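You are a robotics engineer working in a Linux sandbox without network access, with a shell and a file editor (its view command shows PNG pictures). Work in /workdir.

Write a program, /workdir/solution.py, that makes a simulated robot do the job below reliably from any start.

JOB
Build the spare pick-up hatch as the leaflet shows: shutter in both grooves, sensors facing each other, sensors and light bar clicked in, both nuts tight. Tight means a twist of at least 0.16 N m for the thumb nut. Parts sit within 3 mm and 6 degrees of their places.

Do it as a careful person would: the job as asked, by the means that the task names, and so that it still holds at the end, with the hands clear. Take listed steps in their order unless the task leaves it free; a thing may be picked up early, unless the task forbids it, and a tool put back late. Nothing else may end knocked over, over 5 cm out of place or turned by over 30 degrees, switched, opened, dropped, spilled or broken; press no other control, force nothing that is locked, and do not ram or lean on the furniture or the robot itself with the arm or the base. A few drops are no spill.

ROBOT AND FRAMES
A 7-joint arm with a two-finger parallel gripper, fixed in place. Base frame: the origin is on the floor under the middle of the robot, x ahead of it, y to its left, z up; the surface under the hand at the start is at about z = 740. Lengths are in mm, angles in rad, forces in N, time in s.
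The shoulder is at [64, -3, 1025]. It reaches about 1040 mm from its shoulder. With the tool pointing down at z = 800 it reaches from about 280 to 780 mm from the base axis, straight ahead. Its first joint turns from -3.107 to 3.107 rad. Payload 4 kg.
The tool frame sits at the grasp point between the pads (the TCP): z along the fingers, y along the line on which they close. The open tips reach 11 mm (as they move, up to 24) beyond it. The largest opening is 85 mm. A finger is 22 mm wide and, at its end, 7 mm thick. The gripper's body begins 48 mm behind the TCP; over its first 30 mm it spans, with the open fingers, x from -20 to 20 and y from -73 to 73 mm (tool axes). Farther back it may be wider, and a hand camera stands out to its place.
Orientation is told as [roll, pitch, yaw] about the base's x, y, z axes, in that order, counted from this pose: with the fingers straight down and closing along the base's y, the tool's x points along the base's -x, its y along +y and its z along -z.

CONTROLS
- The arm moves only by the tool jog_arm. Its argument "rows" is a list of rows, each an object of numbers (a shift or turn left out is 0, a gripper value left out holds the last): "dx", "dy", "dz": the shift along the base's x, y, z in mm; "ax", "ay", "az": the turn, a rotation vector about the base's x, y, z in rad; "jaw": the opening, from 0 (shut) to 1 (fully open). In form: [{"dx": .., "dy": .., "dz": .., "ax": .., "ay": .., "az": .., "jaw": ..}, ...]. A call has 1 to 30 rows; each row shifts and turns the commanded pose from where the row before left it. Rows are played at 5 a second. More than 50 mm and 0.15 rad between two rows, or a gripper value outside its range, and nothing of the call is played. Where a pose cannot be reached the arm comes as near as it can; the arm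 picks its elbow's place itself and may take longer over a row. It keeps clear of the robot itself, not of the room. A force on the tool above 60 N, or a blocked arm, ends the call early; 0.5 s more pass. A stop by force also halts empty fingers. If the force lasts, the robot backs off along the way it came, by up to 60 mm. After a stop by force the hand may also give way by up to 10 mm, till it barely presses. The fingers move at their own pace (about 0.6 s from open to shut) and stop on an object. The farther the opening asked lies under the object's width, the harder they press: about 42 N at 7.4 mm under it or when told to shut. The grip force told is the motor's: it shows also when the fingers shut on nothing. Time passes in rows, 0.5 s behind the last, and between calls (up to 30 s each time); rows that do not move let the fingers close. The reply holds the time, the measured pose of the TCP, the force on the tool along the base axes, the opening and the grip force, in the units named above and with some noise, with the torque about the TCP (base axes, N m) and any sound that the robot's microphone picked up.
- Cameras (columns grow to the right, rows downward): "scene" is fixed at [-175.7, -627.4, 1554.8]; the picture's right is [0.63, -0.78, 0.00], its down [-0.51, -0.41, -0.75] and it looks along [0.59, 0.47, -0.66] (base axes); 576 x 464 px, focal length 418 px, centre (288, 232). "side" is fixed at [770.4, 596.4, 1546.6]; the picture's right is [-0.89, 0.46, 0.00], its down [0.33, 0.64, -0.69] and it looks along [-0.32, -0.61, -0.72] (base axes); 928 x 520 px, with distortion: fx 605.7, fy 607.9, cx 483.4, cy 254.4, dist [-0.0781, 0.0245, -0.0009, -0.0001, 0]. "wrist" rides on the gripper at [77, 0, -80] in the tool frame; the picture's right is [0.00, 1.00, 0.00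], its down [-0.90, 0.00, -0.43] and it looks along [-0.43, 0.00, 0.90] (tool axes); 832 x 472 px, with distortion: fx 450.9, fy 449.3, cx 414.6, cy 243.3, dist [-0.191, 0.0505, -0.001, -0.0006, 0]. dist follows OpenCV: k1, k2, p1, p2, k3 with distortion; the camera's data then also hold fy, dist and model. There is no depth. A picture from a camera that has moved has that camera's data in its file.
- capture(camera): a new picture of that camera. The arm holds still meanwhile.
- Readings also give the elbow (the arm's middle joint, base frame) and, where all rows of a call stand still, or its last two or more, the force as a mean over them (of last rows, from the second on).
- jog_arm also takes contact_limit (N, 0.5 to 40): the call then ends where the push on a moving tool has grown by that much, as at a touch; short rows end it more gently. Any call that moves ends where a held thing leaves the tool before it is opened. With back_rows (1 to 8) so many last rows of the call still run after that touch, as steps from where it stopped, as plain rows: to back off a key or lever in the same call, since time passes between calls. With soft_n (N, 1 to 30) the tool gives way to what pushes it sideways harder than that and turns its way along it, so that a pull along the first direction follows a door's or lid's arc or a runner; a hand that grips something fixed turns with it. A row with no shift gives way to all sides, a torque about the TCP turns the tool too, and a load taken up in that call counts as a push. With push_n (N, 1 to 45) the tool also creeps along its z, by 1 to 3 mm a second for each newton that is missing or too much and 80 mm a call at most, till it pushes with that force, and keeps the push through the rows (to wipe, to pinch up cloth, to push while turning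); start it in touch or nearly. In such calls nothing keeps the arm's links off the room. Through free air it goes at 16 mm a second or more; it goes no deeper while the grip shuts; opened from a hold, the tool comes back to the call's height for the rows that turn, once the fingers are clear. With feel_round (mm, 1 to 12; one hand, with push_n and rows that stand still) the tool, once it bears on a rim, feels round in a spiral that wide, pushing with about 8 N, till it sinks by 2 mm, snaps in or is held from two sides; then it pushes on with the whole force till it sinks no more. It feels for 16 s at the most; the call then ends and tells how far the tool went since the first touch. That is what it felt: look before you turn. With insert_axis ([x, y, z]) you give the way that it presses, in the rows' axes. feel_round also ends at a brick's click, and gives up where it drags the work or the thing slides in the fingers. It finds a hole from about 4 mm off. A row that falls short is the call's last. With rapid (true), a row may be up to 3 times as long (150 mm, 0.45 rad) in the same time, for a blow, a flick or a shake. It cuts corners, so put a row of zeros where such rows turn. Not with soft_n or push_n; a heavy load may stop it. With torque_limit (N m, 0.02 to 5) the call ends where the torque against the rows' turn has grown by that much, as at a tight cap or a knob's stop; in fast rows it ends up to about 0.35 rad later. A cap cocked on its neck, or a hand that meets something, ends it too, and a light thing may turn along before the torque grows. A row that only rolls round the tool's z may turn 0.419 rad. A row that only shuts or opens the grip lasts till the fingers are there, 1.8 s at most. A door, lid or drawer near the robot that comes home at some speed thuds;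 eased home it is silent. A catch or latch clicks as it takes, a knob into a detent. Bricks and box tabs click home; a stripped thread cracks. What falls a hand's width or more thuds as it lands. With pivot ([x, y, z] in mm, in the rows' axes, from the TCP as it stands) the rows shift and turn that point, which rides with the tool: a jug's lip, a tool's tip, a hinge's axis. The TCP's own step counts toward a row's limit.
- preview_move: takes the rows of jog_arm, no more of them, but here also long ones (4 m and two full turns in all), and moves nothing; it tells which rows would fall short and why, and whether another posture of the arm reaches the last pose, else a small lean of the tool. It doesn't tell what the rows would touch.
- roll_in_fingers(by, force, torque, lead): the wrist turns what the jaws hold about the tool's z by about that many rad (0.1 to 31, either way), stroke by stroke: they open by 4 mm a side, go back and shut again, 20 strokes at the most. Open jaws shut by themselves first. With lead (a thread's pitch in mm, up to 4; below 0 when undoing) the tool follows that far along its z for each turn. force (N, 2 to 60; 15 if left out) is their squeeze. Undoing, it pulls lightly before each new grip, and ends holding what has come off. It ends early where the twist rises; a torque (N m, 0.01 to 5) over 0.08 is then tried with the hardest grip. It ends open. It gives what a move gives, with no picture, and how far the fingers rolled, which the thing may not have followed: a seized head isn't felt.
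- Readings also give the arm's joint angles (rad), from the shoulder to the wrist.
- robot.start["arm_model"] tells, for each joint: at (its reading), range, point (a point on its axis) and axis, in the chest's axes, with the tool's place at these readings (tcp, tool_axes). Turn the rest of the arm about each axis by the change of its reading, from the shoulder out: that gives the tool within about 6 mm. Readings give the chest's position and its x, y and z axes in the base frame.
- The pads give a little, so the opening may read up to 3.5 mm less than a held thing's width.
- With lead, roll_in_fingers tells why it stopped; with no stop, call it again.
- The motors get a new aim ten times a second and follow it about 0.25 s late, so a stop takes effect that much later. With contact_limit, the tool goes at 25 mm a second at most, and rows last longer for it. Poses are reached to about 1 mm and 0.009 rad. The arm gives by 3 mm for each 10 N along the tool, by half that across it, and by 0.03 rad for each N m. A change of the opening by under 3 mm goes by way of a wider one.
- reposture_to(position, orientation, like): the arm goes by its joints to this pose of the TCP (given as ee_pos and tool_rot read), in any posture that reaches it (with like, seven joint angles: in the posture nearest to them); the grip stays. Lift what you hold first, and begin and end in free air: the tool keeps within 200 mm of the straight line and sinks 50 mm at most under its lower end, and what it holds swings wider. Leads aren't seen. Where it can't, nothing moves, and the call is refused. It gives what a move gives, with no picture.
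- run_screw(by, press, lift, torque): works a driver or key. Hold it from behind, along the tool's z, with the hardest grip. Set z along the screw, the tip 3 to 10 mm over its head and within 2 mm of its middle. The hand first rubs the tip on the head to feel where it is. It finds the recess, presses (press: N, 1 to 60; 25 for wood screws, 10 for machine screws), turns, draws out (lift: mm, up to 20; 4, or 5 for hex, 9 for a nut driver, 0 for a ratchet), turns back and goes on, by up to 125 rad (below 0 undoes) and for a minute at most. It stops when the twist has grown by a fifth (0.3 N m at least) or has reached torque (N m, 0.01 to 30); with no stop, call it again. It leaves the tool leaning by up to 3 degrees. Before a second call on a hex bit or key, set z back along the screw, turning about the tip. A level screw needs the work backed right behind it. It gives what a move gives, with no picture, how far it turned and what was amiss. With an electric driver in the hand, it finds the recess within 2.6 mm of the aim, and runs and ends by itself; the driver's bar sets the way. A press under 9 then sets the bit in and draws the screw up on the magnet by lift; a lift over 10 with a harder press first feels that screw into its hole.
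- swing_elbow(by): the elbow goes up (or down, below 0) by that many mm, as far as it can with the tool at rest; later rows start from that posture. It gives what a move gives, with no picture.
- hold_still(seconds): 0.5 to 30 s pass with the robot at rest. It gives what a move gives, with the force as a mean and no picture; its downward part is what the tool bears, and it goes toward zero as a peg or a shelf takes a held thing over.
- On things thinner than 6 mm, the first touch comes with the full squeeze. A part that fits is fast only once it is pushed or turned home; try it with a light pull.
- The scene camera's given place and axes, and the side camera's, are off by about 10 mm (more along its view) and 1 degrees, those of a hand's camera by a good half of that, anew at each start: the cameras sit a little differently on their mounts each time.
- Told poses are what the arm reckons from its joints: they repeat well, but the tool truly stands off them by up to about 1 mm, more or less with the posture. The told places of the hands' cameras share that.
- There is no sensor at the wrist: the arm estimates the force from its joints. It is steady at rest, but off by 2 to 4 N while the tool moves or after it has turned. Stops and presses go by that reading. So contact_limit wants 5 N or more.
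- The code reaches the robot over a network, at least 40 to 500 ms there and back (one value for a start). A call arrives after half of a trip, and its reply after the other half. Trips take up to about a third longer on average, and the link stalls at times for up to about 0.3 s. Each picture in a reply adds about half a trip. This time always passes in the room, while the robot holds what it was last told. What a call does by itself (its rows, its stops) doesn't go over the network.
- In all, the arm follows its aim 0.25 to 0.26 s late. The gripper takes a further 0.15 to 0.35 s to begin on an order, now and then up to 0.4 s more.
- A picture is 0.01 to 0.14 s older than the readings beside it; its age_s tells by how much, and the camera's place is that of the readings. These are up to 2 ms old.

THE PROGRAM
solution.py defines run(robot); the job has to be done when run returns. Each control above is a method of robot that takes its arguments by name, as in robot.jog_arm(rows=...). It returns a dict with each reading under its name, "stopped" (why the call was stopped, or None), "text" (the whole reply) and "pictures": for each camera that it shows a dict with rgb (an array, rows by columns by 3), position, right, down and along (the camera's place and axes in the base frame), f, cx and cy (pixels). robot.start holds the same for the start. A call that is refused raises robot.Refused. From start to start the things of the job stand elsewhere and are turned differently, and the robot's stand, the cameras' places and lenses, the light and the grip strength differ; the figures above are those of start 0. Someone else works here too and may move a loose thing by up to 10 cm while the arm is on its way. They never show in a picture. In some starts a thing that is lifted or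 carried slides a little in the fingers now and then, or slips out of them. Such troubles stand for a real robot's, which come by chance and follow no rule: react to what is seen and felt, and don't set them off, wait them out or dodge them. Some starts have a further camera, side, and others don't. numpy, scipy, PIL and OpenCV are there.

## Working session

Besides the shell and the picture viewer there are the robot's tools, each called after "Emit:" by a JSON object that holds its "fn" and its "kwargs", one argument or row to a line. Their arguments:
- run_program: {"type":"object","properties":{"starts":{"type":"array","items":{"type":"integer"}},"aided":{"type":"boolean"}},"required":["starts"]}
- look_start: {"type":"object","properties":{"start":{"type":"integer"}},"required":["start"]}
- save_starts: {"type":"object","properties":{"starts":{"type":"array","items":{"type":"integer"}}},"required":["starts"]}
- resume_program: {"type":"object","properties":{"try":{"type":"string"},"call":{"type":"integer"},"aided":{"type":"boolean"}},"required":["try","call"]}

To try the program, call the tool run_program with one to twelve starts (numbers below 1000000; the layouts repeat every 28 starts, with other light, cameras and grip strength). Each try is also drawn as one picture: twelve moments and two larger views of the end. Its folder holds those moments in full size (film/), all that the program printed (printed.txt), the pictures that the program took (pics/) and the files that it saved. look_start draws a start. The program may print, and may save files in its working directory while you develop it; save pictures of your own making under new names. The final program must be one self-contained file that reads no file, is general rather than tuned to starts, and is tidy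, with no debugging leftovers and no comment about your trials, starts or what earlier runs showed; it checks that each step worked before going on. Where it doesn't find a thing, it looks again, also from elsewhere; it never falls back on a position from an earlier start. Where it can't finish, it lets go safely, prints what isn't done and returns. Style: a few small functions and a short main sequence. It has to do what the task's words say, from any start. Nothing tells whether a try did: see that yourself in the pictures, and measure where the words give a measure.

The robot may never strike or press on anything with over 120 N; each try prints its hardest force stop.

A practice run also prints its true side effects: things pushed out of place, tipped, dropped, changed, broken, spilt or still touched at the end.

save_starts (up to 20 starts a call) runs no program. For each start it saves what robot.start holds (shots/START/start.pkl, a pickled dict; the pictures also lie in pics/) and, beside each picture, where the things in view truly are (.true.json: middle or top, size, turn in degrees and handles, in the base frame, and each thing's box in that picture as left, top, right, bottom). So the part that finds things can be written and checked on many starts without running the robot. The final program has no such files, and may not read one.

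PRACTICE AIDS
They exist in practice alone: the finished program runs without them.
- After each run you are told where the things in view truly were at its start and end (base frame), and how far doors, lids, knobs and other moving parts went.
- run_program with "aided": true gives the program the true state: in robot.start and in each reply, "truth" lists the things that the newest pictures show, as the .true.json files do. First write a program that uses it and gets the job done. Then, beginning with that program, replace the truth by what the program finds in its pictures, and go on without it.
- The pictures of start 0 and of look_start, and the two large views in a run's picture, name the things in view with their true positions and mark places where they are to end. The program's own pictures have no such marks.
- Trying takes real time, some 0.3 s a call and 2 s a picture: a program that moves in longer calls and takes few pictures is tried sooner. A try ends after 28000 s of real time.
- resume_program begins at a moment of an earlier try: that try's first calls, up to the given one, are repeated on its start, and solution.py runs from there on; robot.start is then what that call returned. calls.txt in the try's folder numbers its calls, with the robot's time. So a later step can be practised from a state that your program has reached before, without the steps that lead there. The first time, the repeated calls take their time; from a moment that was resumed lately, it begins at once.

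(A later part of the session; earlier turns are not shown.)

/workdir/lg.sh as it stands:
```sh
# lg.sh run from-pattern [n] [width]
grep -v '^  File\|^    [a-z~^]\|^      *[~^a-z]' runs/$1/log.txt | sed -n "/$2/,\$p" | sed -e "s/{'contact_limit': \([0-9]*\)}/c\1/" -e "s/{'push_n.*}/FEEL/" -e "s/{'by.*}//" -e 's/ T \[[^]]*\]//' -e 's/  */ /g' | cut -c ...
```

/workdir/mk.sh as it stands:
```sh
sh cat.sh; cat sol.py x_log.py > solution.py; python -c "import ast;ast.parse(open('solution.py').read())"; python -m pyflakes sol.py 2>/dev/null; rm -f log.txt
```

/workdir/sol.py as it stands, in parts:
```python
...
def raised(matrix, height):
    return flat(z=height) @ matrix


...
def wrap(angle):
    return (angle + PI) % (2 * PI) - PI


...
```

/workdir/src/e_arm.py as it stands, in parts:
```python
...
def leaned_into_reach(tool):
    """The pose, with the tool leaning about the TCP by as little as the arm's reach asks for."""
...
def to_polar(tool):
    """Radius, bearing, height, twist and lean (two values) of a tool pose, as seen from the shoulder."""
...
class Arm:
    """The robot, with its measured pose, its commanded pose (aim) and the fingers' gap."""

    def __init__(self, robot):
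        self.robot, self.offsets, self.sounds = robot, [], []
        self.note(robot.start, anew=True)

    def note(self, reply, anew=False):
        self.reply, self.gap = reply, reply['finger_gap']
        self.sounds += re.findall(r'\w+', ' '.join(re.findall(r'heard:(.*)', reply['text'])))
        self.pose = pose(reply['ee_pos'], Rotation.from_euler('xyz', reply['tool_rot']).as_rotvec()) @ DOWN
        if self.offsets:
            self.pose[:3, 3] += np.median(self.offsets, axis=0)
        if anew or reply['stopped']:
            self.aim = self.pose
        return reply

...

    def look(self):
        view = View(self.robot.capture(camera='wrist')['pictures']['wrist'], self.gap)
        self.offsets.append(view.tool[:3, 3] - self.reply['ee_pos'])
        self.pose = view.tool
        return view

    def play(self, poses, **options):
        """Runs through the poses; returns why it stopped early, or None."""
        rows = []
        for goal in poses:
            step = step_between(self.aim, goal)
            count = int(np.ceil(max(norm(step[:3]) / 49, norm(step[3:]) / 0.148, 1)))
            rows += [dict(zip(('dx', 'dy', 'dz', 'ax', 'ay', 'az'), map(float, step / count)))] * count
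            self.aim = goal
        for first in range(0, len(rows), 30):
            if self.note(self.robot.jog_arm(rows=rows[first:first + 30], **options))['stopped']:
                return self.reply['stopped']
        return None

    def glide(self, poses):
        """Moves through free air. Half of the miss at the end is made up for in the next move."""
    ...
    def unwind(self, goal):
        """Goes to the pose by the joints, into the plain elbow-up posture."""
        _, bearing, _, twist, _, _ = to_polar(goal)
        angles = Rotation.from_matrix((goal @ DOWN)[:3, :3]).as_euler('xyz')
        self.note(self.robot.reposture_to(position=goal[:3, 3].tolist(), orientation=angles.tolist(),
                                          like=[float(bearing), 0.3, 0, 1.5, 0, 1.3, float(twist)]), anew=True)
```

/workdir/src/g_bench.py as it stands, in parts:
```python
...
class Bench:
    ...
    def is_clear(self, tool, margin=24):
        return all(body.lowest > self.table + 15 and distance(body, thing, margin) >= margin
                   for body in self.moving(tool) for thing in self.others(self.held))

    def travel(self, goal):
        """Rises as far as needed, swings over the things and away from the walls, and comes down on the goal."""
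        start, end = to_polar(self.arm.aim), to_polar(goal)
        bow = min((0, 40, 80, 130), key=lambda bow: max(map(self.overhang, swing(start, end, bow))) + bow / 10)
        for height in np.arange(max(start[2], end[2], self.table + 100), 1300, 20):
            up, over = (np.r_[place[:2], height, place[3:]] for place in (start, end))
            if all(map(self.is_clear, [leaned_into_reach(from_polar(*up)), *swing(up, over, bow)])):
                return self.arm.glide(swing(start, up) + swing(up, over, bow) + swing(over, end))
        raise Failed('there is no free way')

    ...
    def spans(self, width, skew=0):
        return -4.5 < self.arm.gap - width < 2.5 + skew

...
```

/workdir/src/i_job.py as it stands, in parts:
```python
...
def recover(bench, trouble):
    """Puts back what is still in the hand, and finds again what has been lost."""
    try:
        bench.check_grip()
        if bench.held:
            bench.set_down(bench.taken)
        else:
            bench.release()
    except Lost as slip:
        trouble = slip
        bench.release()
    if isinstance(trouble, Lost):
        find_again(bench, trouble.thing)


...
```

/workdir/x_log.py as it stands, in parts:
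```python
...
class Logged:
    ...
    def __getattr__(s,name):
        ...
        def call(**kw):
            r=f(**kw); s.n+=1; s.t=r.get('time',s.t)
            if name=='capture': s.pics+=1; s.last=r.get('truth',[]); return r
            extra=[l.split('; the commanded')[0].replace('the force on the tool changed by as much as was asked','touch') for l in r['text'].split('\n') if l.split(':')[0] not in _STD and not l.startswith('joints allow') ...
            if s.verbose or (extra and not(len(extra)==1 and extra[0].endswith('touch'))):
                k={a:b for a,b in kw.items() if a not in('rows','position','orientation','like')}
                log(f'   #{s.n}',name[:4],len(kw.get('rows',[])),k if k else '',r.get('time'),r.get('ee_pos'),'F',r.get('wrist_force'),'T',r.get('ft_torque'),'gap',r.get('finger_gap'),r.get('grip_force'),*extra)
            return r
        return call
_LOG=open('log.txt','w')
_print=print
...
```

```bash
cd /workdir && python - <<'E'
p='x_log.py'; s=open(p).read()
s=s.replace("""            extra=[l.split""","""            _print(s.n,name[:4],len(kw.get('rows',[])),r.get('time'),r.get('ee_pos'),'F',r.get('wrist_force'),'gap',r.get('finger_gap'),r.get('grip_force'),'J',r.get('joint angles'),file=_ALL,flush=True)
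            extra=[l.split""")
s=s.replace("_LOG=open('log.txt','w')","_LOG=open('log.txt','w'); _ALL=open('all.txt','w')")
open(p,'w').write(s)
p='src/e_arm.py'; s=open(p).read()
s=s.replace("""        self.reply, self.gap = reply, reply['finger_gap']
""","""        self.reply, self.gap, self.twist = reply, reply['finger_gap'], reply['joint angles'][6]
""")
s=s.replace("""            if self.note(self.robot.jog_arm(rows=rows[first:first + 30], **options))['stopped']:
                return self.reply['stopped']
        return None
""","""            self.note(self.robot.jog_arm(rows=rows[first:first + 30], **options))
            if self.reply['stopped'] or self.is_cramped():
                break
        return self.reply['stopped']
""")
s=s.replace("""    def look(self):
""","""    def is_cramped(self):
        \"\"\"Whether the last move fell short with a joint at its end.\"\"\"
        return 'at its end' in self.reply['text']

    def look(self):
""")
s=s.replace("""with its measured pose, its commanded pose (aim) and the fingers' gap.""","""with its measured pose, its commanded pose (aim), the wrist's twist and the fingers' gap.""")
open(p,'w').write(s)
p='src/g_bench.py'; s=open(p).read()
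s=s.replace("""        start, end = to_polar(self.arm.aim), to_polar(goal)
""","""        start, end = to_polar(self.arm.aim), to_polar(goal)
        start[3] = self.arm.twist + wrap(start[3] - self.arm.twist)
""")
open(p,'w').write(s)
p='src/i_job.py'; s=open(p).read()
s=s.replace("""    \"\"\"Puts back what is still in the hand, and finds again what has been lost.\"\"\"
    try:
""","""    \"\"\"Frees the arm, puts back what is still in the hand, and finds again what has been lost.\"\"\"
    if bench.arm.is_cramped():
        bench.arm.unwind(leaned_into_reach(raised(bench.arm.pose, 120)))
    try:
""")
open(p,'w').write(s)
E
sh mk.sh; grep -rh 'at its end' runs/*/log.txt | cut -c1-260 | sort | uniq | head -20; python pm.py 025_start1:80
```

```text
   #109 jog_ 30  230.9 [520.0, 422.6, 798.4] F [-3.0, -2.1, 0.6] T [0.43, -0.66, -0.02] gap 17.9 41.0 out of reach, approached as far as the arm can: row 14 (row 14: joint 7 at its end (1 is at the shoulder); short by 0.0 mm and 0.122 rad)
   #110 jog_ 7  231.8 [520.3, 422.4, 798.9] F [-2.4, -2.1, -0.5] T [0.44, -0.6, -0.03] gap 17.9 41.0 out of reach, approached as far as the arm can: row 1 (row 1: joint 7 at its end (1 is at the shoulder); short by 0.0 mm and 0.07 rad)
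   #184 jog_ 30  357.7 [435.1, -195.4, 795.6] F [-1.0, 3.8, 0.1] T [-0.71, -0.06, -0.01] gap 17.9 30.8 out of reach, approached as far as the arm can: row 25 (row 25: joint 6, 7 at its end (1 is at the shoulder); short by 0.0 mm and 0.105 rad)
   #185 jog_ 7  358.7 [435.0, -195.5, 795.7] F [-1.0, 3.5, 0.3] T [-0.66, -0.05, 0.01] gap 17.9 30.8 out of reach, approached as far as the arm can: row 1 (row 1: joint 6, 7 at its end (1 is at the shoulder); short by 0.0 mm and 0.07 rad)
   #198 jog_ 3 {'push_n': 9, 'feel_round': 3, 'insert_axis': [0, 0, -1]} 408.6 [435.9, 470.7, 1036.7] F [1.0, 0.8, 0.2] T [-0.03, -0.39, 0.02] gap 9.9 41.0 out of reach, approached as far as the arm can: row 3 (row 3: joint 6 at its end (1 is at the shoulder);
   #201 jog_ 1  411.2 [436.2, 470.4, 1036.6] F [1.8, 0.2, -2.5] T [0.05, 0.01, 0.09] gap 9.9 40.8 out of reach, approached as far as the arm can: row 1 (row 1: joint 6 at its end (1 is at the shoulder); short by 6.0 mm and 0.0 rad)
   #235 jog_ 3 {'push_n': 9, 'feel_round': 3, 'insert_axis': [0, 0, -1]} 509.5 [661.2, -14.0, 1043.6] F [2.2, 0.5, 0.1] T [-0.15, 0.14, -0.05] gap 9.9 41.6 out of reach, approached as far as the arm can: row 3 (row 3: joint 6 at its end (1 is at the shoulder);
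   #264 jog_ 30  860.3 [479.5, 157.3, 1011.2] F [-1.6, 1.6, 6.4] T [-0.53, 0.3, -0.42] gap 38.0 0.1 out of reach, approached as far as the arm can: row 18 (row 18: joint 6, 7 at its end (1 is at the shoulder); short by 6.0 mm and 0.07 rad)
   #265 jog_ 30  861.2 [479.4, 156.4, 1011.4] F [-0.5, 1.5, 7.0] T [-0.52, 0.46, -0.44] gap 38.0 0.0 out of reach, approached as far as the arm can: row 1 (row 1: joint 6, 7 at its end (1 is at the shoulder); short by 12.0 mm and 0.122 rad)
   #267 jog_ 6  863.3 [478.4, 155.5, 1018.7] F [-0.9, 1.6, 5.8] T [-0.61, 0.35, -0.61] gap 38.0 0.0 out of reach, approached as far as the arm can: row 3 (row 3: joint 6, 7 at its end (1 is at the shoulder); short by 8.0 mm and 0.0 rad)
   #268 jog_ 5  864.4 [478.2, 154.4, 1026.6] F [-2.4, 0.9, 6.0] T [-0.53, 0.26, -0.62] gap 38.0 0.0 out of reach, approached as far as the arm can: row 2 (row 2: joint 6, 7 at its end (1 is at the shoulder); short by 10.0 mm and 0.0 rad)
   #297 jog_ 30  909.7 [478.4, 168.5, 1010.2] F [-3.6, -4.8, -1.9] T [0.79, -0.62, -0.29] gap 38.4 0.0 out of reach, approached as far as the arm can: row 21 (row 21: joint 6, 7 at its end (1 is at the shoulder); short by 4.0 mm and 0.07 rad)
   #298 jog_ 30  910.5 [478.0, 168.1, 1010.5] F [-5.1, -5.0, 0.1] T [0.82, -0.92, -0.33] gap 38.4 0.0 out of reach, approached as far as the arm can: row 1 (row 1: joint 6, 7 at its end (1 is at the shoulder); short by 7.0 mm and 0.122 rad)
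   #299 jog_ 20  911.3 [478.1, 166.5, 1010.6] F [-2.1, -4.7, -1.8] T [0.79, -0.46, -0.22] gap 38.4 0.0 out of reach, approached as far as the arm can: row 1 (row 1: joint 6, 7 at its end (1 is at the shoulder); short by 4.0 mm and 0.07 rad)
   #300 jog_ 5  912.3 [477.3, 166.2, 1017.8] F [-3.4, -3.8, -0.2] T [0.9, -0.81, -0.39] gap 38.4 0.0 out of reach, approached as far as the arm can: row 2 (row 2: joint 6, 7 at its end (1 is at the shoulder); short by 10.0 mm and 0.0 rad)
   #301 jog_ 5  913.3 [476.8, 165.1, 1024.3] F [-2.3, -5.8, -2.2] T [1.08, -0.65, -0.39] gap 38.4 0.1 out of reach, approached as far as the arm can: row 2 (row 2: joint 6, 7 at its end (1 is at the shoulder); short by 10.0 mm and 0.0 rad)
```

```bash
cd /workdir && python - <<'E'
p='src/g_bench.py'; s=open(p).read()
s=s.replace("return -4.5 < self.arm.gap - width < 2.5 + skew","return -4.5 < self.arm.gap - width < 4.5 + skew")
open(p,'w').write(s)
p='src/i_job.py'; s=open(p).read()
s=s.replace("    if bench.arm.is_cramped():\n","    if bench.arm.is_cramped() and bench.is_clear(bench.arm.pose, 12):\n")
open(p,'w').write(s)
E
sh mk.sh; grep -n 'spans' src/*.py
```

```text
src/c_vision.py:178:def scan(thing, view, spans, others, pivot=None):
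src/c_vision.py:179:    """Tries all shifts and turns within the spans, and moves the thing to where the most edges are met."""
src/c_vision.py:182:    if len(edges) < 10 or not np.any(spans):
src/c_vision.py:184:    edges, ways = edges[::len(edges) // 250 + 1], np.diag(spans)[np.nonzero(spans)]
src/c_vision.py:212:    for doubt, start, spans in ((0, hold, np.zeros(6)), (0.1, gripped.pose, np.array([0, 0, 9, 0, 0, 0])),
src/c_vision.py:215:        scan(seen, view, spans, others, pinch)
src/c_vision.py:216:        support = fit(seen, [view], spans / 9 + (0.1, 0.1, 0.3, 0.001, 0.002, 0.001), others, (2, 2), pinch)
src/g_bench.py:49:    def refit(self, thing, view, spread=ON_TABLE, spans=(14, 14, 0, 0, 0, 0.12), doubt=0.0):
src/g_bench.py:53:        scan(moved, view, spans, others)
src/g_bench.py:95:        if not self.spans(grip.width, grip.skew):
src/g_bench.py:111:    def spans(self, width, skew=0):
src/g_bench.py:116:        if self.held and not self.spans(self.grip.width, self.grip.skew):
src/i_job.py:18:        if not bench.spans(grip.width):
src/i_job.py:105:        if not bench.spans(bench.grip.width):
```

Emit:
{"fn": "run_program", "kwargs": {
  "starts": [1,12,9,2],
  "aided": true
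}}

```text
start 1: the program ran to its end; ended at 940 s after 283 calls; force stops 0; side effects: none; picture: runs/026_start1/film.png
truly, at the start (base frame, mm): hatch sill middle [366.0, 363.0, 839.0], turned -49.0 degrees; door guide middle [94.0, 633.0, 832.0], turned -142.0 degrees; cup rail middle [545.0, -37.0, 747.0], turned -106.0 degrees; door guide middle [135.0, 554.0, 832.0], turned -162.0 degrees; cup rail middle [693.0, -27.0, 747.0], turned -155.0 degrees; bay grid middle [726.0, 103.0, 746.0], turned -116.0 degrees; shutter pane middle [171.0, 623.0, 828.0], turned -62.0 degrees; head bar middle [512.0, 187.0, 751.0], turned 42.0 degrees; beam sender middle [501.0, 596.0, 756.0], turned 121.0 degrees; beam receiver middle [-11.0, 471.0, 756.0], turned -163.0 degrees; thumb nut middle [139.0, 408.0, 746.0], turned 19.0 degrees; thumb nut middle [230.0, 263.0, 746.0], turned -180.0 degrees; light bar middle [551.0, 103.0, 748.0], turned 46.0 degrees; parts board middle [142.0, 608.0, 761.0], turned -62.0 degrees
truly, at the end (base frame, mm): hatch sill middle [366.0, 363.0, 839.0], turned -49.0 degrees; door guide middle [507.0, 302.0, 833.0], turned 131.0 degrees; cup rail middle [413.0, 282.0, 760.0], turned -49.0 degrees; door guide middle [322.0, 511.0, 833.0], turned -50.0 degrees; cup rail middle [291.0, 420.0, 760.0], turned -49.0 degrees; bay grid middle [352.0, 351.0, 759.0], turned -49.0 degrees; shutter pane middle [415.0, 406.0, 829.0], turned -48.0 degrees; head bar middle [414.0, 406.0, 924.0], turned 131.0 degrees; beam sender middle [267.0, 447.0, 769.0], turned -48.0 degrees; beam receiver middle [438.0, 255.0, 769.0], turned -49.0 degrees; thumb nut middle [509.0, 299.0, 937.0], turned -62.0 degrees; thumb nut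 middle [320.0, 513.0, 937.0], turned -83.0 degrees; light bar middle [414.0, 406.0, 940.0], turned 131.0 degrees; hatch leaflet middle [751.0, 421.0, 873.0], turned -51.0 degrees
cup rail: it is not where it was seen
The hatch is built.

start 12: the program ran to its end; ended at 962 s after 327 calls; force stops 0; side effects: none; picture: runs/026_start12/film.png
truly, at the start (base frame, mm): hatch sill middle [517.0, 324.0, 839.0], turned -129.0 degrees; door guide middle [228.0, 569.0, 832.0], turned -99.0 degrees; cup rail middle [674.0, 259.0, 747.0], turned -23.0 degrees; door guide middle [312.0, 541.0, 832.0], turned -119.0 degrees; cup rail middle [845.0, 111.0, 747.0], turned 51.0 degrees; bay grid middle [745.0, 8.0, 746.0], turned 114.0 degrees; shutter pane middle [290.0, 616.0, 828.0], turned -19.0 degrees; head bar middle [658.0, 153.0, 751.0], turned 47.0 degrees; beam sender middle [363.0, 405.0, 756.0], turned 95.0 degrees; beam receiver middle [202.0, 432.0, 756.0], turned 109.0 degrees; thumb nut middle [257.0, 374.0, 746.0], turned 49.0 degrees; thumb nut middle [542.0, 535.0, 746.0], turned 70.0 degrees; light bar middle [755.0, 169.0, 748.0], turned 39.0 degrees; parts board middle [280.0, 584.0, 761.0], turned -19.0 degrees
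truly, at the end (base frame, mm): hatch sill middle [486.0, 308.0, 839.0], turned -137.0 degrees; door guide middle [633.0, 355.0, 833.0], turned -137.0 degrees; cup rail middle [407.0, 259.0, 760.0], turned 43.0 degrees; door guide middle [428.0, 165.0, 833.0], turned 43.0 degrees; cup rail middle [542.0, 384.0, 760.0], turned 42.0 degrees; bay grid middle [474.0, 322.0, 759.0], turned -137.0 degrees; shutter pane middle [531.0, 260.0, 829.0], turned 43.0 degrees; head bar middle [530.0, 259.0, 924.0], turned 43.0 degrees; beam sender middle [569.0, 408.0, 769.0], turned -137.0 degrees; beam receiver middle [380.0, 234.0, 769.0], turned -137.0 degrees; thumb nut middle [636.0, 357.0, 937.0], turned 153.0 degrees; thumb nut middle [426.0, 163.0, 937.0], turned 169.0 degrees; light bar middle [530.0, 259.0, 940.0], turned -137.0 degrees
cup rail: the fingers missed it
The hatch is built.

start 9: the program ran to its end; ended at 964 s after 311 calls; force stops 0; side effects: none; picture: runs/026_start9/film.png
truly, at the start (base frame, mm): hatch sill middle [480.0, -58.0, 839.0], turned -94.0 degrees; door guide middle [421.0, 314.0, 832.0], turned -169.0 degrees; cup rail middle [606.0, -496.0, 747.0], turned -73.0 degrees; door guide middle [423.0, 225.0, 832.0], turned 171.0 degrees; cup rail middle [612.0, -392.0, 747.0], turned 32.0 degrees; bay grid middle [398.0, -456.0, 746.0], turned -49.0 degrees; shutter pane middle [486.0, 271.0, 828.0], turned -89.0 degrees; head bar middle [501.0, -259.0, 751.0], turned 1.0 degrees; beam sender middle [355.0, 268.0, 756.0], turned -23.0 degrees; beam receiver middle [661.0, 99.0, 756.0], turned 178.0 degrees; thumb nut middle [317.0, -52.0, 746.0], turned 69.0 degrees; thumb nut middle [286.0, 30.0, 746.0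], turned -105.0 degrees; light bar middle [418.0, -323.0, 748.0], turned 171.0 degrees; hatch leaflet middle [780.0, -300.0, 873.0], turned -89.0 degrees
truly, at the end (base frame, mm): hatch sill middle [480.0, -59.0, 839.0], turned -94.0 degrees; door guide middle [555.0, 75.0, 833.0], turned -95.0 degrees; cup rail middle [470.0, 34.0, 760.0], turned -95.0 degrees; door guide middle [534.0, -204.0, 833.0], turned 86.0 degrees; cup rail middle [456.0, -150.0, 760.0], turned 85.0 degrees; bay grid middle [463.0, -57.0, 759.0], turned -94.0 degrees; shutter pane middle [545.0, -64.0, 829.0], turned 86.0 degrees; head bar middle [546.0, -64.0, 924.0], turned -94.0 degrees; beam sender middle [472.0, 71.0, 769.0], turned -95.0 degrees; beam receiver middle [452.0, -185.0, 769.0], turned -95.0 degrees; thumb nut middle [556.0, 79.0, 937.0], turned -146.0 degrees; thumb nut middle [534.0, -206.0, 937.0], turned 0.0 degrees; light bar middle [546.0, -64.0, 940.0], turned 86.0 degrees; hatch leaflet middle [781.0, -300.0, 873.0], turned -89.0 degrees
cup rail: the fingers missed it
head bar: it does not sit in its place
The hatch is built.

start 2: the program ran to its end; ended at 925 s after 278 calls; force stops 0; side effects: none; picture: runs/026_start2/film.png
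truly, at the start (base frame, mm): hatch sill middle [405.0, 305.0, 839.0], turned -45.0 degrees; door guide middle [72.0, 552.0, 832.0], turned -121.0 degrees; cup rail middle [492.0, 114.0, 747.0], turned 122.0 degrees; door guide middle [139.0, 494.0, 832.0], turned -141.0 degrees; cup rail middle [755.0, 145.0, 747.0], turned -174.0 degrees; bay grid middle [647.0, -19.0, 746.0], turned -162.0 degrees; shutter pane middle [147.0, 571.0, 828.0], turned -41.0 degrees; head bar middle [497.0, 401.0, 751.0], turned 133.0 degrees; beam sender middle [179.0, 275.0, 756.0], turned 63.0 degrees; beam receiver middle [248.0, 432.0, 756.0], turned 75.0 degrees; thumb nut middle [215.0, 308.0, 746.0], turned -100.0 degrees; thumb nut middle [66.0, 457.0, 746.0], turned 22.0 degrees; light bar middle [625.0, 234.0, 748.0], turned -142.0 degrees; parts board middle [126.0, 546.0, 761.0], turned -41.0 degrees
truly, at the end (base frame, mm): hatch sill middle [406.0, 305.0, 839.0], turned -45.0 degrees; door guide middle [353.0, 450.0, 833.0], turned -44.0 degrees; cup rail middle [328.0, 357.0, 760.0], turned 136.0 degrees; door guide middle [551.0, 252.0, 833.0], turned 135.0 degrees; cup rail middle [459.0, 227.0, 760.0], turned 135.0 degrees; bay grid middle [394.0, 292.0, 759.0], turned 135.0 degrees; shutter pane middle [452.0, 351.0, 829.0], turned 135.0 degrees; head bar middle [451.0, 351.0, 924.0], turned -45.0 degrees; beam sender middle [302.0, 383.0, 769.0], turned -45.0 degrees; beam receiver middle [484.0, 201.0, 769.0], turned -45.0 degrees; thumb nut middle [350.0, 452.0, 937.0], turned -6.0 degrees; thumb nut middle [553.0, 250.0, 937.0], turned 67.0 degrees; light bar middle [451.0, 351.0, 940.0], turned 135.0 degrees; hatch leaflet middle [742.0, 424.0, 873.0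], turned -41.0 degrees
The hatch is built.
```

```bash
cd /workdir; for r in 1 12 9; do echo "--- $r"; grep -B4 -A2 '^!! cup' runs/026_start$r/log.txt | cut -c1-230; done; sh lg.sh 026_start9 '== head' 34 200; grep -A9 'fetch' runs/026_start1/log.txt | cut -c1-200; grep -h wall runs/026*/log.txt
```

```text
--- 1
  seated [   0.7  -17.8   13.3   -5.3   -0.1 3141.4]
== cup rail [ 543.6  -37.7  740.     0.1    0.  2856.7] call 39 t 97.4
  take w 16.0 40.0 tool [ 0.   0.  28.6] axis [ 0.  0. -1.] wrist [487.98   0.66  -0.21]
  #43 fit cup rail 0.27 [ 1.9 -8.3  0.  -0.   0.  -3.6] true-est [-31.2 -17.    0.7] tilt 0
!! cup rail: it is not where it was seen
found again cup rail call 51 [ 509.4    4.5  739.7    0.    -0.  2848.2] up [0. 0. 1.] askew False [([511.0, 6.0, 747.0], 0, [740.0, 755.0]), ([693.0, -27.0, 747.0], 0, [740.0, 755.0])]
== cup rail [ 692.8  -27.9  739.6    0.     0.  2017.5] call 51 t 124.9
--- 12
  seated [ -0.3 -18.3  12.8  -0.    0.1  -2.4]
== cup rail [ 674.3  257.2  740.3    0.     0.1 1170.9] call 90 t 178.0
  take w 16.0 40.0 tool [ 0.   0.  28.6] axis [ 0.  0. -1.] wrist [668.15   1.15   0.77]
  #93 fit cup rail 0.97 [ 0.3  0.6 -0.  -0.  -0.1 -0.2] true-est [ 1.2 -0.4  0.7] tilt 0
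!! cup rail: the fingers missed it
found again cup rail call 104 [ 604.4  189.4  740.3   -0.     0.  1143.9] up [0. 0. 1.] askew False [([604.0, 192.0, 747.0], 0, [740.0, 755.0]), ([845.0, 111.0, 747.0], 0, [740.0, 755.0])]
== cup rail [ 845.5  109.4  740.3    0.     0.  2475.8] call 104 t 202.6
--- 9
  seated [ -92.2  -17.8   12.6   -0.1   -0.  1567.2]
== cup rail [ 613.3 -391.3  739.8    0.1   -0.  2138.3] call 57 t 138.4
  take w 16.0 40.0 tool [ 1.7 -0.  29.5] axis [-0.09  0.   -1.  ] wrist [653.38   1.01  -0.42]
  #60 fit cup rail 0.99 [ 0.2  0.4  0.1 -0.   0.  -2.5] true-est [0.1 1.  0.4] tilt 0
!! cup rail: the fingers missed it
found again cup rail call 72 [ 640.6 -341.5  739.7    0.    -0.  2503.8] up [0. 0. 1.] askew False [([469.0, 34.0, 760.0], 0, [753.0, 768.0]), ([640.0, -342.0, 747.0], 0, [740.0, 755.0])]
== cup rail [ 640.6 -341.5  739.7    0.    -0.  2503.8] call 72 t 169.6
== head bar [ 501.2 -258.2 739.9 -0. -0.2 19.7] call 208 t 457.3
 take w 26.0 38.0 tool [-25. 0. 27.2] axis [ 0. 0. -1.] wrist [492.72 0.66 -2.57]
 #211 fit head bar 0.91 [ 0. -0.4 0. -0. 0. -0.7] true-est [ 0.3 -0.4 0.4] tilt 0
 #215 memo 0.55 1148 [0.1 0. 0. ] true-est [ 0.2 -1. -0.3] tilt 0
 #220 hold [-0. 0.1 -0.5] true-est [-0.5 -1.5 -0. ] tilt 1
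 #220 fit sill 0.86 [ 0.8 0.2 0.2 -0.3 -0.4 0.1] true-est [ 0.9 -1.5 -0.5] tilt 0
 #223 hold [-0. 0.1 -0.8] true-est [-1.4 -1.3 0.3] tilt 0
 lower to 11: 19.9 [-0.3 0.1 19.3 -1.7 -4.4 2.8] F [-1.2, -0.6, -1.4]
 #224 jog_ 3 FEEL 494.8 [548.0, -39.3, 940.1] F [-1.2, -1.1, -1.6] gap 25.9 39.4 the tool went since the first touch: [0.5, 0.4, -18.2] stopped in row 3: it sank and bears again, or is held from two s
 #226 hold [-0. 0.2 -1.1] true-est [-0.7 -0.9 0.8] tilt 0
 lower to 11: 1.4 [-0.6 0.6 0.8 -0.1 -4. 1.5] F [0.1, -0.1, -0.1]
 #228 hold [-0. 0.2 -1.3] true-est [-0.7 -0.9 0.8] tilt 0
 lower to -3: 1.4 [-0.6 0.6 0.8 -0.3 -3.9 1.8] F [-0.5, 0.5, 0.3]
 #231 fit sill 0.87 [-0.3 0. 0.1 -0.1 0. -0.4] true-est [ 0.7 -1.5 -0.6] tilt 0
 #231 fit head bar 0.81 [-3. 1.2 0. 0.5 0.3 4. ] true-est [-3.2 -1.4 0. ] tilt 0
!! head bar: it does not sit in its place
found again head bar call 238 [ 546.3 -63.9 912.2 1. -0.9 -1651.4] up [0. 0. 1.] askew False [([546.0, -64.0, 924.0], 0, [913.0, 936.0])]
 seated [ -0. 65. 172.4 1.3 0.1 -2.4]
== thumb nut [ 317.9 -51.8 739.8 0. -0. 1869.7] call 238 t 510.4
 take w 23.8 47.8 tool [ 0. 0. 26.8] axis [ 0. 0. -1.] wrist [268. 0.15 -0.29]
 #242 fit thumb nut 0.93 [ 0.7 -0.3 0. 0. -0. -0. ] true-est [-0.5 1.3 -0.2] tilt 0
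 #246 memo 0.89 229 [0.4 0. 0.1] true-est [-1. 1.3 -0.2] tilt 0
 #249 hold [-0. 0. 0.] true-est [-1.4 1. -0.4] tilt 0
 #249 fit sill 0.76 [-0.3 -0.2 0.1 -0.2 -0.6 0.4] true-est [-1.3 -0.3 -0.7] tilt 0
 #252 hold [-0.1 0.3 -0.4] true-est [-1.7 0.9 -0.2] tilt 0
 lower to -3: 6.6 [ 0.2 -0.8 6.6 -0.3 -2.5 -1.6] F [0.3, 1.1, 0.9]
 #253 roll 0 598.4 [555.9, 78.6, 962.2] F [-2.3, -1.7, 1.4] gap 36.0 0.2 fingers rolled: 15.882 strokes: 6
 #254 roll 0 669.9 [556.2, 78.7, 959.6] F [-1.4, 0.9, 0.3] gap 34.7 0.0 fingers rolled: 15.708 strokes: 6
 #255 roll 0 708.5 [556.0, 79.1, 958.6] F [0.3, -0.9, 0.7] gap 34.7 0.1 fingers rolled: 4.294 strokes: 4 stopped: the twist at the wrist rose to the torque asked for
 #257 fit sill 0.87 [ 0.1 0.2 0.2 -0.8 -0.7 0.7] true-est [-1.6 0.5 -0.6] tilt 0
 #257 fit thumb nut 1.00 [ 0.6 -0.4 0.1 0.1 -0. -0. ] true-est [-0.6 1.5 -0.6] tilt 0
 seated [-143.7 64.8 190.7 0. 0. 0. ]
== thumb nut [ 287.5 30.1 739.6 0. -0. 1870.1] call 257 t 710.1
 fetch to [ 340. 210. 739.7 0. 0. 2356.2]
  fetch to [ 100.   450.   739.6    0.     0.  3141.6]
  take w 22.0 46.0 tool [ 0.   1.7 28.4] axis [-0.   -0.17 -0.98] wrist [690.46   1.07  -0.42]
  #88 fit sender 0.93 [ 0.3  1.1  0.  -0.  -0.  -4.4] true-est [ 1.7  0.3 -0.1] tilt 0
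  #92 memo 0.32 248 [ 0.1  0.1 -0.2] true-est [1.1 1.2 0.1] tilt 1
  take w 18.0 42.0 tool [ 0.   0.  36.6] axis [ 0.  0. -1.] wrist [455.83   0.6    1.66]
  #101 fit sender 0.94 [-1.8 -0.6  0.1 -0.   0.   8. ] true-est [-0.7  0.4 -0.4] tilt 0
  #105 memo 0.83 275 [-0.4  0.1  0.1] true-est [-0.2  0.  -0.4] tilt 0
  #109 hold [-0.   0.  -0.1] true-est [ 1.1 -1.3 -0.8] tilt 1
  #109 fit sill 0.56 [-0.3 -0.1 -0.1 -0.  -0.2 -1.6] true-est [ 1.1 -2.1 -1. ] tilt 0
   #111 jog_ 10 {'contact_limit': 8} 273.0 [266.0, 449.2, 788.7] F [0.3, 0.9, 3.5] T [-0.19, -0.14, -0.11] gap 18.0 38.7 heard: snap
wall 1692 sim 940.1 cpu 109 calls 283 pics 80
wall 1713 sim 962.1 cpu 101 calls 327 pics 86
wall 1649 sim 924.5 cpu 95 calls 278 pics 78
wall 1699 sim 964.1 cpu 103 calls 311 pics 85
```

Emit:
{"fn": "run_program", "kwargs": {
  "starts": [32,34,36,42,43,46,47,48],
  "aided": true
}}

```text
start 32: the program ran to its end; ended at 890 s after 256 calls; force stops 0; side effects: none; picture: runs/027_start32/film.png
truly, at the start (base frame, mm): hatch sill middle [369.0, 383.0, 839.0], turned -47.0 degrees; door guide middle [92.0, 631.0, 832.0], turned -117.0 degrees; cup rail middle [541.0, 496.0, 747.0], turned 120.0 degrees; door guide middle [163.0, 578.0, 832.0], turned -137.0 degrees; cup rail middle [759.0, 143.0, 747.0], turned -115.0 degrees; bay grid middle [577.0, 2.0, 746.0], turned 151.0 degrees; shutter pane middle [166.0, 656.0, 828.0], turned -37.0 degrees; head bar middle [566.0, 257.0, 751.0], turned -138.0 degrees; beam sender middle [62.0, 492.0, 756.0], turned 166.0 degrees; beam receiver middle [396.0, 530.0, 756.0], turned -21.0 degrees; thumb nut middle [194.0, 366.0, 746.0], turned -142.0 degrees; thumb nut middle [220.0, 313.0, 746.0], turned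 -21.0 degrees; light bar middle [656.0, 85.0, 748.0], turned -76.0 degrees
truly, at the end (base frame, mm): hatch sill middle [369.0, 383.0, 839.0], turned -47.0 degrees; door guide middle [512.0, 325.0, 833.0], turned 133.0 degrees; cup rail middle [293.0, 438.0, 760.0], turned 133.0 degrees; door guide middle [321.0, 530.0, 833.0], turned -48.0 degrees; cup rail middle [419.0, 304.0, 760.0], turned -47.0 degrees; bay grid middle [356.0, 371.0, 759.0], turned -47.0 degrees; shutter pane middle [416.0, 427.0, 829.0], turned -47.0 degrees; head bar middle [416.0, 428.0, 924.0], turned -47.0 degrees; beam sender middle [268.0, 464.0, 769.0], turned -47.0 degrees; beam receiver middle [444.0, 277.0, 769.0], turned -47.0 degrees; thumb nut middle [319.0, 532.0, 937.0], turned -42.0 degrees; thumb nut middle [515.0, 323.0, 937.0], turned 82.0 degrees; light bar middle [416.0, 428.0, 940.0], turned 133.0 degrees
The hatch is built.

start 34: the program ran to its end; ended at 360 s after 188 calls; force stops 0; side effects: hatch shutter is still touched; picture: runs/027_start34/film.png
truly, at the start (base frame, mm): hatch sill middle [437.0, 287.0, 839.0], turned -45.0 degrees; door guide middle [191.0, 632.0, 832.0], turned -140.0 degrees; cup rail middle [799.0, 135.0, 747.0], turned 59.0 degrees; door guide middle [235.0, 555.0, 832.0], turned -160.0 degrees; cup rail middle [765.0, 27.0, 747.0], turned 119.0 degrees; bay grid middle [641.0, -38.0, 746.0], turned 63.0 degrees; shutter pane middle [268.0, 625.0, 828.0], turned -60.0 degrees; head bar middle [599.0, 106.0, 751.0], turned 36.0 degrees; beam sender middle [549.0, 413.0, 756.0], turned 29.0 degrees; beam receiver middle [150.0, 501.0, 756.0], turned -100.0 degrees; thumb nut middle [211.0, 414.0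, 746.0], turned 76.0 degrees; thumb nut middle [33.0, 533.0, 746.0], turned -39.0 degrees; light bar middle [377.0, 136.0, 748.0], turned -60.0 degrees
truly, at the end (base frame, mm): hatch sill middle [437.0, 287.0, 839.0], turned -45.0 degrees; door guide middle [384.0, 432.0, 833.0], turned -45.0 degrees; cup rail middle [489.0, 209.0, 760.0], turned 135.0 degrees; door guide middle [581.0, 235.0, 833.0], turned 135.0 degrees; cup rail middle [359.0, 339.0, 760.0], turned 135.0 degrees; bay grid middle [424.0, 275.0, 759.0], turned -45.0 degrees; shutter pane middle [258.0, 647.0, 854.0], turned -59.0 degrees; head bar middle [599.0, 106.0, 751.0], turned 36.0 degrees; beam sender middle [333.0, 365.0, 769.0], turned -45.0 degrees; beam receiver middle [515.0, 184.0, 769.0], turned -45.0 degrees; thumb nut middle [211.0, 414.0, 746.0], turned 76.0 degrees; thumb nut middle [33.0, 533.0, 746.0], turned -39.0 degrees; light bar middle [377.0, 136.0, 748.0], turned -60.0 degrees; parts board middle [248.0, 589.0, 761.0], turned -61.0 degrees
shutter: it does not go into its place
Stopped: the arm did not get where it was sent. Not built in: shutter, head bar, thumb nut, thumb nut, light bar

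start 36: the program ran to its end; ended at 836 s after 265 calls; force stops 0; side effects: none; picture: runs/027_start36/film.png
truly, at the start (base frame, mm): hatch sill middle [445.0, 307.0, 839.0], turned -45.0 degrees; door guide middle [207.0, 591.0, 832.0], turned -106.0 degrees; cup rail middle [653.0, 105.0, 747.0], turned 68.0 degrees; door guide middle [287.0, 553.0, 832.0], turned -126.0 degrees; cup rail middle [723.0, -40.0, 747.0], turned -164.0 degrees; bay grid middle [546.0, -9.0, 746.0], turned -73.0 degrees; shutter pane middle [274.0, 630.0, 828.0], turned -26.0 degrees; head bar middle [329.0, 172.0, 751.0], turned -39.0 degrees; beam sender middle [66.0, 435.0, 756.0], turned 131.0 degrees; beam receiver middle [559.0, 504.0, 756.0], turned 83.0 degrees; thumb nut middle [144.0, 511.0, 746.0], turned 74.0 degrees; thumb nut middle [84.0, 389.0, 746.0], turned 144.0 degrees; light bar middle [844.0, 120.0, 748.0], turned 137.0 degrees; parts board middle [260.0, 600.0, 761.0], turned -26.0 degrees
truly, at the end (base frame, mm): hatch sill middle [445.0, 307.0, 839.0], turned -45.0 degrees; door guide middle [591.0, 254.0, 833.0], turned 135.0 degrees; cup rail middle [368.0, 360.0, 760.0], turned 135.0 degrees; door guide middle [393.0, 452.0, 833.0], turned -45.0 degrees; cup rail middle [499.0, 229.0, 760.0], turned -45.0 degrees; bay grid middle [433.0, 295.0, 759.0], turned -45.0 degrees; shutter pane middle [491.0, 353.0, 829.0], turned 135.0 degrees; head bar middle [491.0, 354.0, 924.0], turned -45.0 degrees; beam sender middle [342.0, 385.0, 769.0], turned -45.0 degrees; beam receiver middle [524.0, 204.0, 769.0], turned -45.0 degrees; thumb nut middle [593.0, 252.0, 937.0], turned 145.0 degrees; thumb nut middle [390.0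, 454.0, 937.0], turned -137.0 degrees; light bar middle [491.0, 354.0, 940.0], turned -45.0 degrees; hatch leaflet middle [865.0, 345.0, 873.0], turned -46.0 degrees
The hatch is built.

start 42: the program ran to its end; ended at 336 s after 110 calls; force stops 0; side effects: none; picture: runs/027_start42/film.png
truly, at the start (base frame, mm): hatch sill middle [451.0, 358.0, 839.0], turned -144.0 degrees; door guide middle [151.0, 664.0, 832.0], turned -133.0 degrees; cup rail middle [864.0, 137.0, 747.0], turned 93.0 degrees; door guide middle [205.0, 593.0, 832.0], turned -153.0 degrees; cup rail middle [762.0, 243.0, 747.0], turned -51.0 degrees; bay grid middle [606.0, 1.0, 746.0], turned -50.0 degrees; shutter pane middle [229.0, 668.0, 828.0], turned -53.0 degrees; head bar middle [568.0, 198.0, 751.0], turned -130.0 degrees; beam sender middle [280.0, 420.0, 756.0], turned -40.0 degrees; beam receiver middle [302.0, 195.0, 756.0], turned -45.0 degrees; thumb nut middle [222.0, 342.0, 746.0], turned -45.0 degrees; thumb nut middle [205.0, 434.0, 746.0], turned 21.0 degrees; light bar middle [758.0, 81.0, 748.0], turned -45.0 degrees; parts board middle [203.0, 648.0, 761.0], turned -53.0 degrees
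truly, at the end (base frame, mm): hatch sill middle [451.0, 358.0, 839.0], turned -144.0 degrees; door guide middle [151.0, 664.0, 832.0], turned -133.0 degrees; cup rail middle [515.0, 426.0, 760.0], turned -144.0 degrees; door guide middle [205.0, 593.0, 832.0], turned -153.0 degrees; cup rail middle [567.0, 247.0, 748.0], turned 111.0 degrees; bay grid middle [439.0, 373.0, 759.0], turned 36.0 degrees; shutter pane middle [229.0, 668.0, 828.0], turned -53.0 degrees; head bar middle [569.0, 198.0, 751.0], turned -131.0 degrees; beam sender middle [280.0, 420.0, 756.0], turned -40.0 degrees; beam receiver middle [302.0, 195.0, 756.0], turned -45.0 degrees; thumb nut middle [222.0, 342.0, 746.0], turned -45.0 degrees; thumb nut middle [205.0, 434.0, 746.0], turned 21.0 degrees; light bar middle [758.0, 81.0, 748.0], turned -45.0 degrees
cup rail: stopped in row 10: the held thing left the tool; the commanded pose is now the measured one
cup rail: stopped in row 1: the held thing left the tool; the commanded pose is now the measured one
cup rail: it is not where it was seen
cup rail: there is no way to take it
cup rail: there is no way to take it
cup rail: there is no way to take it
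Stopped: the cup rail could not be put in its place. Not built in: cup rail, sender, receiver, door guide, door guide, shutter, head bar, thumb nut, thumb nut, light bar

start 43: the program ran to its end; ended at 811 s after 257 calls; force stops 0; side effects: none; picture: runs/027_start43/film.png
truly, at the start (base frame, mm): hatch sill middle [432.0, -159.0, 839.0], turned 84.0 degrees; door guide middle [594.0, 255.0, 832.0], turned 177.0 degrees; cup rail middle [517.0, -610.0, 747.0], turned -93.0 degrees; door guide middle [575.0, 168.0, 832.0], turned 157.0 degrees; cup rail middle [513.0, -451.0, 747.0], turned 59.0 degrees; bay grid middle [349.0, -531.0, 746.0], turned 95.0 degrees; shutter pane middle [647.0, 197.0, 828.0], turned -103.0 degrees; head bar middle [574.0, -163.0, 751.0], turned 90.0 degrees; beam sender middle [295.0, -25.0, 756.0], turned -140.0 degrees; beam receiver middle [475.0, 58.0, 756.0], turned 77.0 degrees; thumb nut middle [380.0, 218.0, 746.0], turned -13.0 degrees; thumb nut middle [319.0, 177.0, 746.0], turned -144.0 degrees; light bar middle [429.0, -377.0, 748.0], turned 6.0 degrees; parts board middle [615.0, 205.0, 761.0], turned -103.0 degrees
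truly, at the end (base frame, mm): hatch sill middle [432.0, -159.0, 839.0], turned 84.0 degrees; door guide middle [353.0, -291.0, 833.0], turned 83.0 degrees; cup rail middle [460.0, -70.0, 760.0], turned 84.0 degrees; door guide middle [383.0, -13.0, 833.0], turned -96.0 degrees; cup rail middle [440.0, -254.0, 760.0], turned 84.0 degrees; bay grid middle [451.0, -161.0, 759.0], turned 84.0 degrees; shutter pane middle [368.0, -151.0, 829.0], turned 84.0 degrees; head bar middle [367.0, -152.0, 924.0], turned 84.0 degrees; beam sender middle [437.0, -289.0, 769.0], turned 84.0 degrees; beam receiver middle [463.0, -34.0, 769.0], turned 84.0 degrees; thumb nut middle [382.0, -10.0, 937.0], turned 76.0 degrees; thumb nut middle [353.0, -295.0, 937.0], turned -85.0 degrees; light bar middle [367.0, -152.0, 940.0], turned -96.0 degrees
The hatch is built.

start 46: the program ran to its end; ended at 1037 s after 337 calls; force stops 0; side effects: none; picture: runs/027_start46/film.png
truly, at the start (base frame, mm): hatch sill middle [417.0, 290.0, 839.0], turned -133.0 degrees; door guide middle [219.0, 510.0, 832.0], turned -108.0 degrees; cup rail middle [577.0, 190.0, 747.0], turned 169.0 degrees; door guide middle [297.0, 469.0, 832.0], turned -128.0 degrees; cup rail middle [872.0, -46.0, 747.0], turned 34.0 degrees; bay grid middle [699.0, -43.0, 746.0], turned 166.0 degrees; shutter pane middle [288.0, 546.0, 828.0], turned -28.0 degrees; head bar middle [602.0, 67.0, 751.0], turned 38.0 degrees; beam sender middle [450.0, 546.0, 756.0], turned 25.0 degrees; beam receiver middle [113.0, 482.0, 756.0], turned -74.0 degrees; thumb nut middle [497.0, 124.0, 746.0], turned -99.0 degrees; thumb nut middle [189.0, 410.0, 746.0], turned -156.0 degrees; light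 bar middle [770.0, -144.0, 748.0], turned -117.0 degrees; parts board middle [273.0, 517.0, 761.0], turned -28.0 degrees
truly, at the end (base frame, mm): hatch sill middle [416.0, 290.0, 839.0], turned -133.0 degrees; door guide middle [368.0, 143.0, 833.0], turned 47.0 degrees; cup rail middle [466.0, 369.0, 760.0], turned -133.0 degrees; door guide middle [560.0, 349.0, 833.0], turned -133.0 degrees; cup rail middle [340.0, 234.0, 760.0], turned 47.0 degrees; bay grid middle [403.0, 302.0, 759.0], turned -133.0 degrees; shutter pane middle [464.0, 246.0, 829.0], turned -133.0 degrees; head bar middle [464.0, 246.0, 924.0], turned 47.0 degrees; beam sender middle [491.0, 396.0, 769.0], turned -133.0 degrees; beam receiver middle [316.0, 208.0, 769.0], turned -133.0 degrees; thumb nut middle [366.0, 141.0, 937.0], turned 73.0 degrees; thumb nut middle [562.0, 350.0, 937.0], turned -46.0 degrees; light bar middle [464.0, 246.0, 940.0], turned 47.0 degrees
shutter: it does not go into its place
head bar: it does not sit in its place
The hatch is built.

start 47: the program ran to its end; ended at 1031 s after 312 calls; force stops 0; side effects: none; picture: runs/027_start47/film.png
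truly, at the start (base frame, mm): hatch sill middle [433.0, 226.0, 839.0], turned 146.0 degrees; door guide middle [257.0, 576.0, 832.0], turned -106.0 degrees; cup rail middle [607.0, 379.0, 747.0], turned -174.0 degrees; door guide middle [337.0, 536.0, 832.0], turned -126.0 degrees; cup rail middle [690.0, -20.0, 747.0], turned 39.0 degrees; bay grid middle [794.0, -109.0, 746.0], turned 156.0 degrees; shutter pane middle [325.0, 613.0, 828.0], turned -26.0 degrees; head bar middle [626.0, 114.0, 751.0], turned 45.0 degrees; beam sender middle [242.0, 355.0, 756.0], turned 40.0 degrees; beam receiver middle [90.0, 413.0, 756.0], turned -22.0 degrees; thumb nut middle [317.0, 131.0, 746.0], turned -87.0 degrees; thumb nut middle [465.0, 481.0, 746.0], turned -71.0 degrees; light bar middle [594.0, -78.0, 748.0], turned 80.0 degrees; parts board middle [311.0, 584.0, 761.0], turned -26.0 degrees
truly, at the end (base frame, mm): hatch sill middle [433.0, 226.0, 839.0], turned 146.0 degrees; door guide middle [281.0, 249.0, 833.0], turned -32.0 degrees; cup rail middle [519.0, 189.0, 760.0], turned 146.0 degrees; door guide middle [513.0, 94.0, 833.0], turned 146.0 degrees; cup rail middle [366.0, 291.0, 760.0], turned 147.0 degrees; bay grid middle [443.0, 240.0, 759.0], turned 147.0 degrees; shutter pane middle [397.0, 172.0, 829.0], turned 146.0 degrees; head bar middle [397.0, 172.0, 924.0], turned -34.0 degrees; beam sender middle [550.0, 169.0, 769.0], turned 146.0 degrees; beam receiver middle [336.0, 312.0, 769.0], turned 146.0 degrees; thumb nut middle [516.0, 92.0, 937.0], turned 122.0 degrees; thumb nut middle [278.0, 251.0, 937.0], turned 69.0 degrees; light bar middle [397.0, 172.0, 940.0], turned -34.0 degrees
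bay grid: the fingers missed it
door guide: stopped in row 23: the held thing left the tool; the commanded pose is now the measured one
The hatch is built.

start 48: the program ran to its end; ended at 852 s after 263 calls; force stops 0; side effects: none; picture: runs/027_start48/film.png
truly, at the start (base frame, mm): hatch sill middle [483.0, -97.0, 839.0], turned -91.0 degrees; door guide middle [547.0, 279.0, 832.0], turned 165.0 degrees; cup rail middle [543.0, -418.0, 747.0], turned -157.0 degrees; door guide middle [510.0, 199.0, 832.0], turned 145.0 degrees; cup rail middle [495.0, -596.0, 747.0], turned 142.0 degrees; bay grid middle [390.0, -473.0, 746.0], turned -69.0 degrees; shutter pane middle [587.0, 212.0, 828.0], turned -115.0 degrees; head bar middle [418.0, -324.0, 751.0], turned -5.0 degrees; beam sender middle [322.0, -79.0, 756.0], turned -27.0 degrees; beam receiver middle [361.0, 43.0, 756.0], turned -75.0 degrees; thumb nut middle [356.0, 296.0, 746.0], turned 166.0 degrees; thumb nut middle [360.0, -14.0, 746.0], turned 147.0 degrees; light bar middle [610.0, -498.0, 748.0], turned 89.0 degrees; parts board middle [557.0, 226.0, 761.0], turned -115.0 degrees
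truly, at the end (base frame, mm): hatch sill middle [483.0, -97.0, 839.0], turned -91.0 degrees; door guide middle [544.0, -239.0, 833.0], turned 89.0 degrees; cup rail middle [463.0, -189.0, 760.0], turned -91.0 degrees; door guide middle [551.0, 41.0, 833.0], turned -92.0 degrees; cup rail middle [467.0, -5.0, 760.0], turned -91.0 degrees; bay grid middle [465.0, -96.0, 759.0], turned -91.0 degrees; shutter pane middle [547.0, -99.0, 829.0], turned 88.0 degrees; head bar middle [548.0, -99.0, 924.0], turned -91.0 degrees; beam sender middle [468.0, 32.0, 769.0], turned -91.0 degrees; beam receiver middle [462.0, -225.0, 769.0], turned -92.0 degrees; thumb nut middle [544.0, -241.0, 937.0], turned -171.0 degrees; thumb nut middle [551.0, 44.0, 937.0], turned -94.0 degrees; light bar middle [548.0, -99.0, 940.0], turned -91.0 degrees; hatch leaflet middle [786.0, -369.0, 873.0], turned -94.0 degrees
The hatch is built.
```

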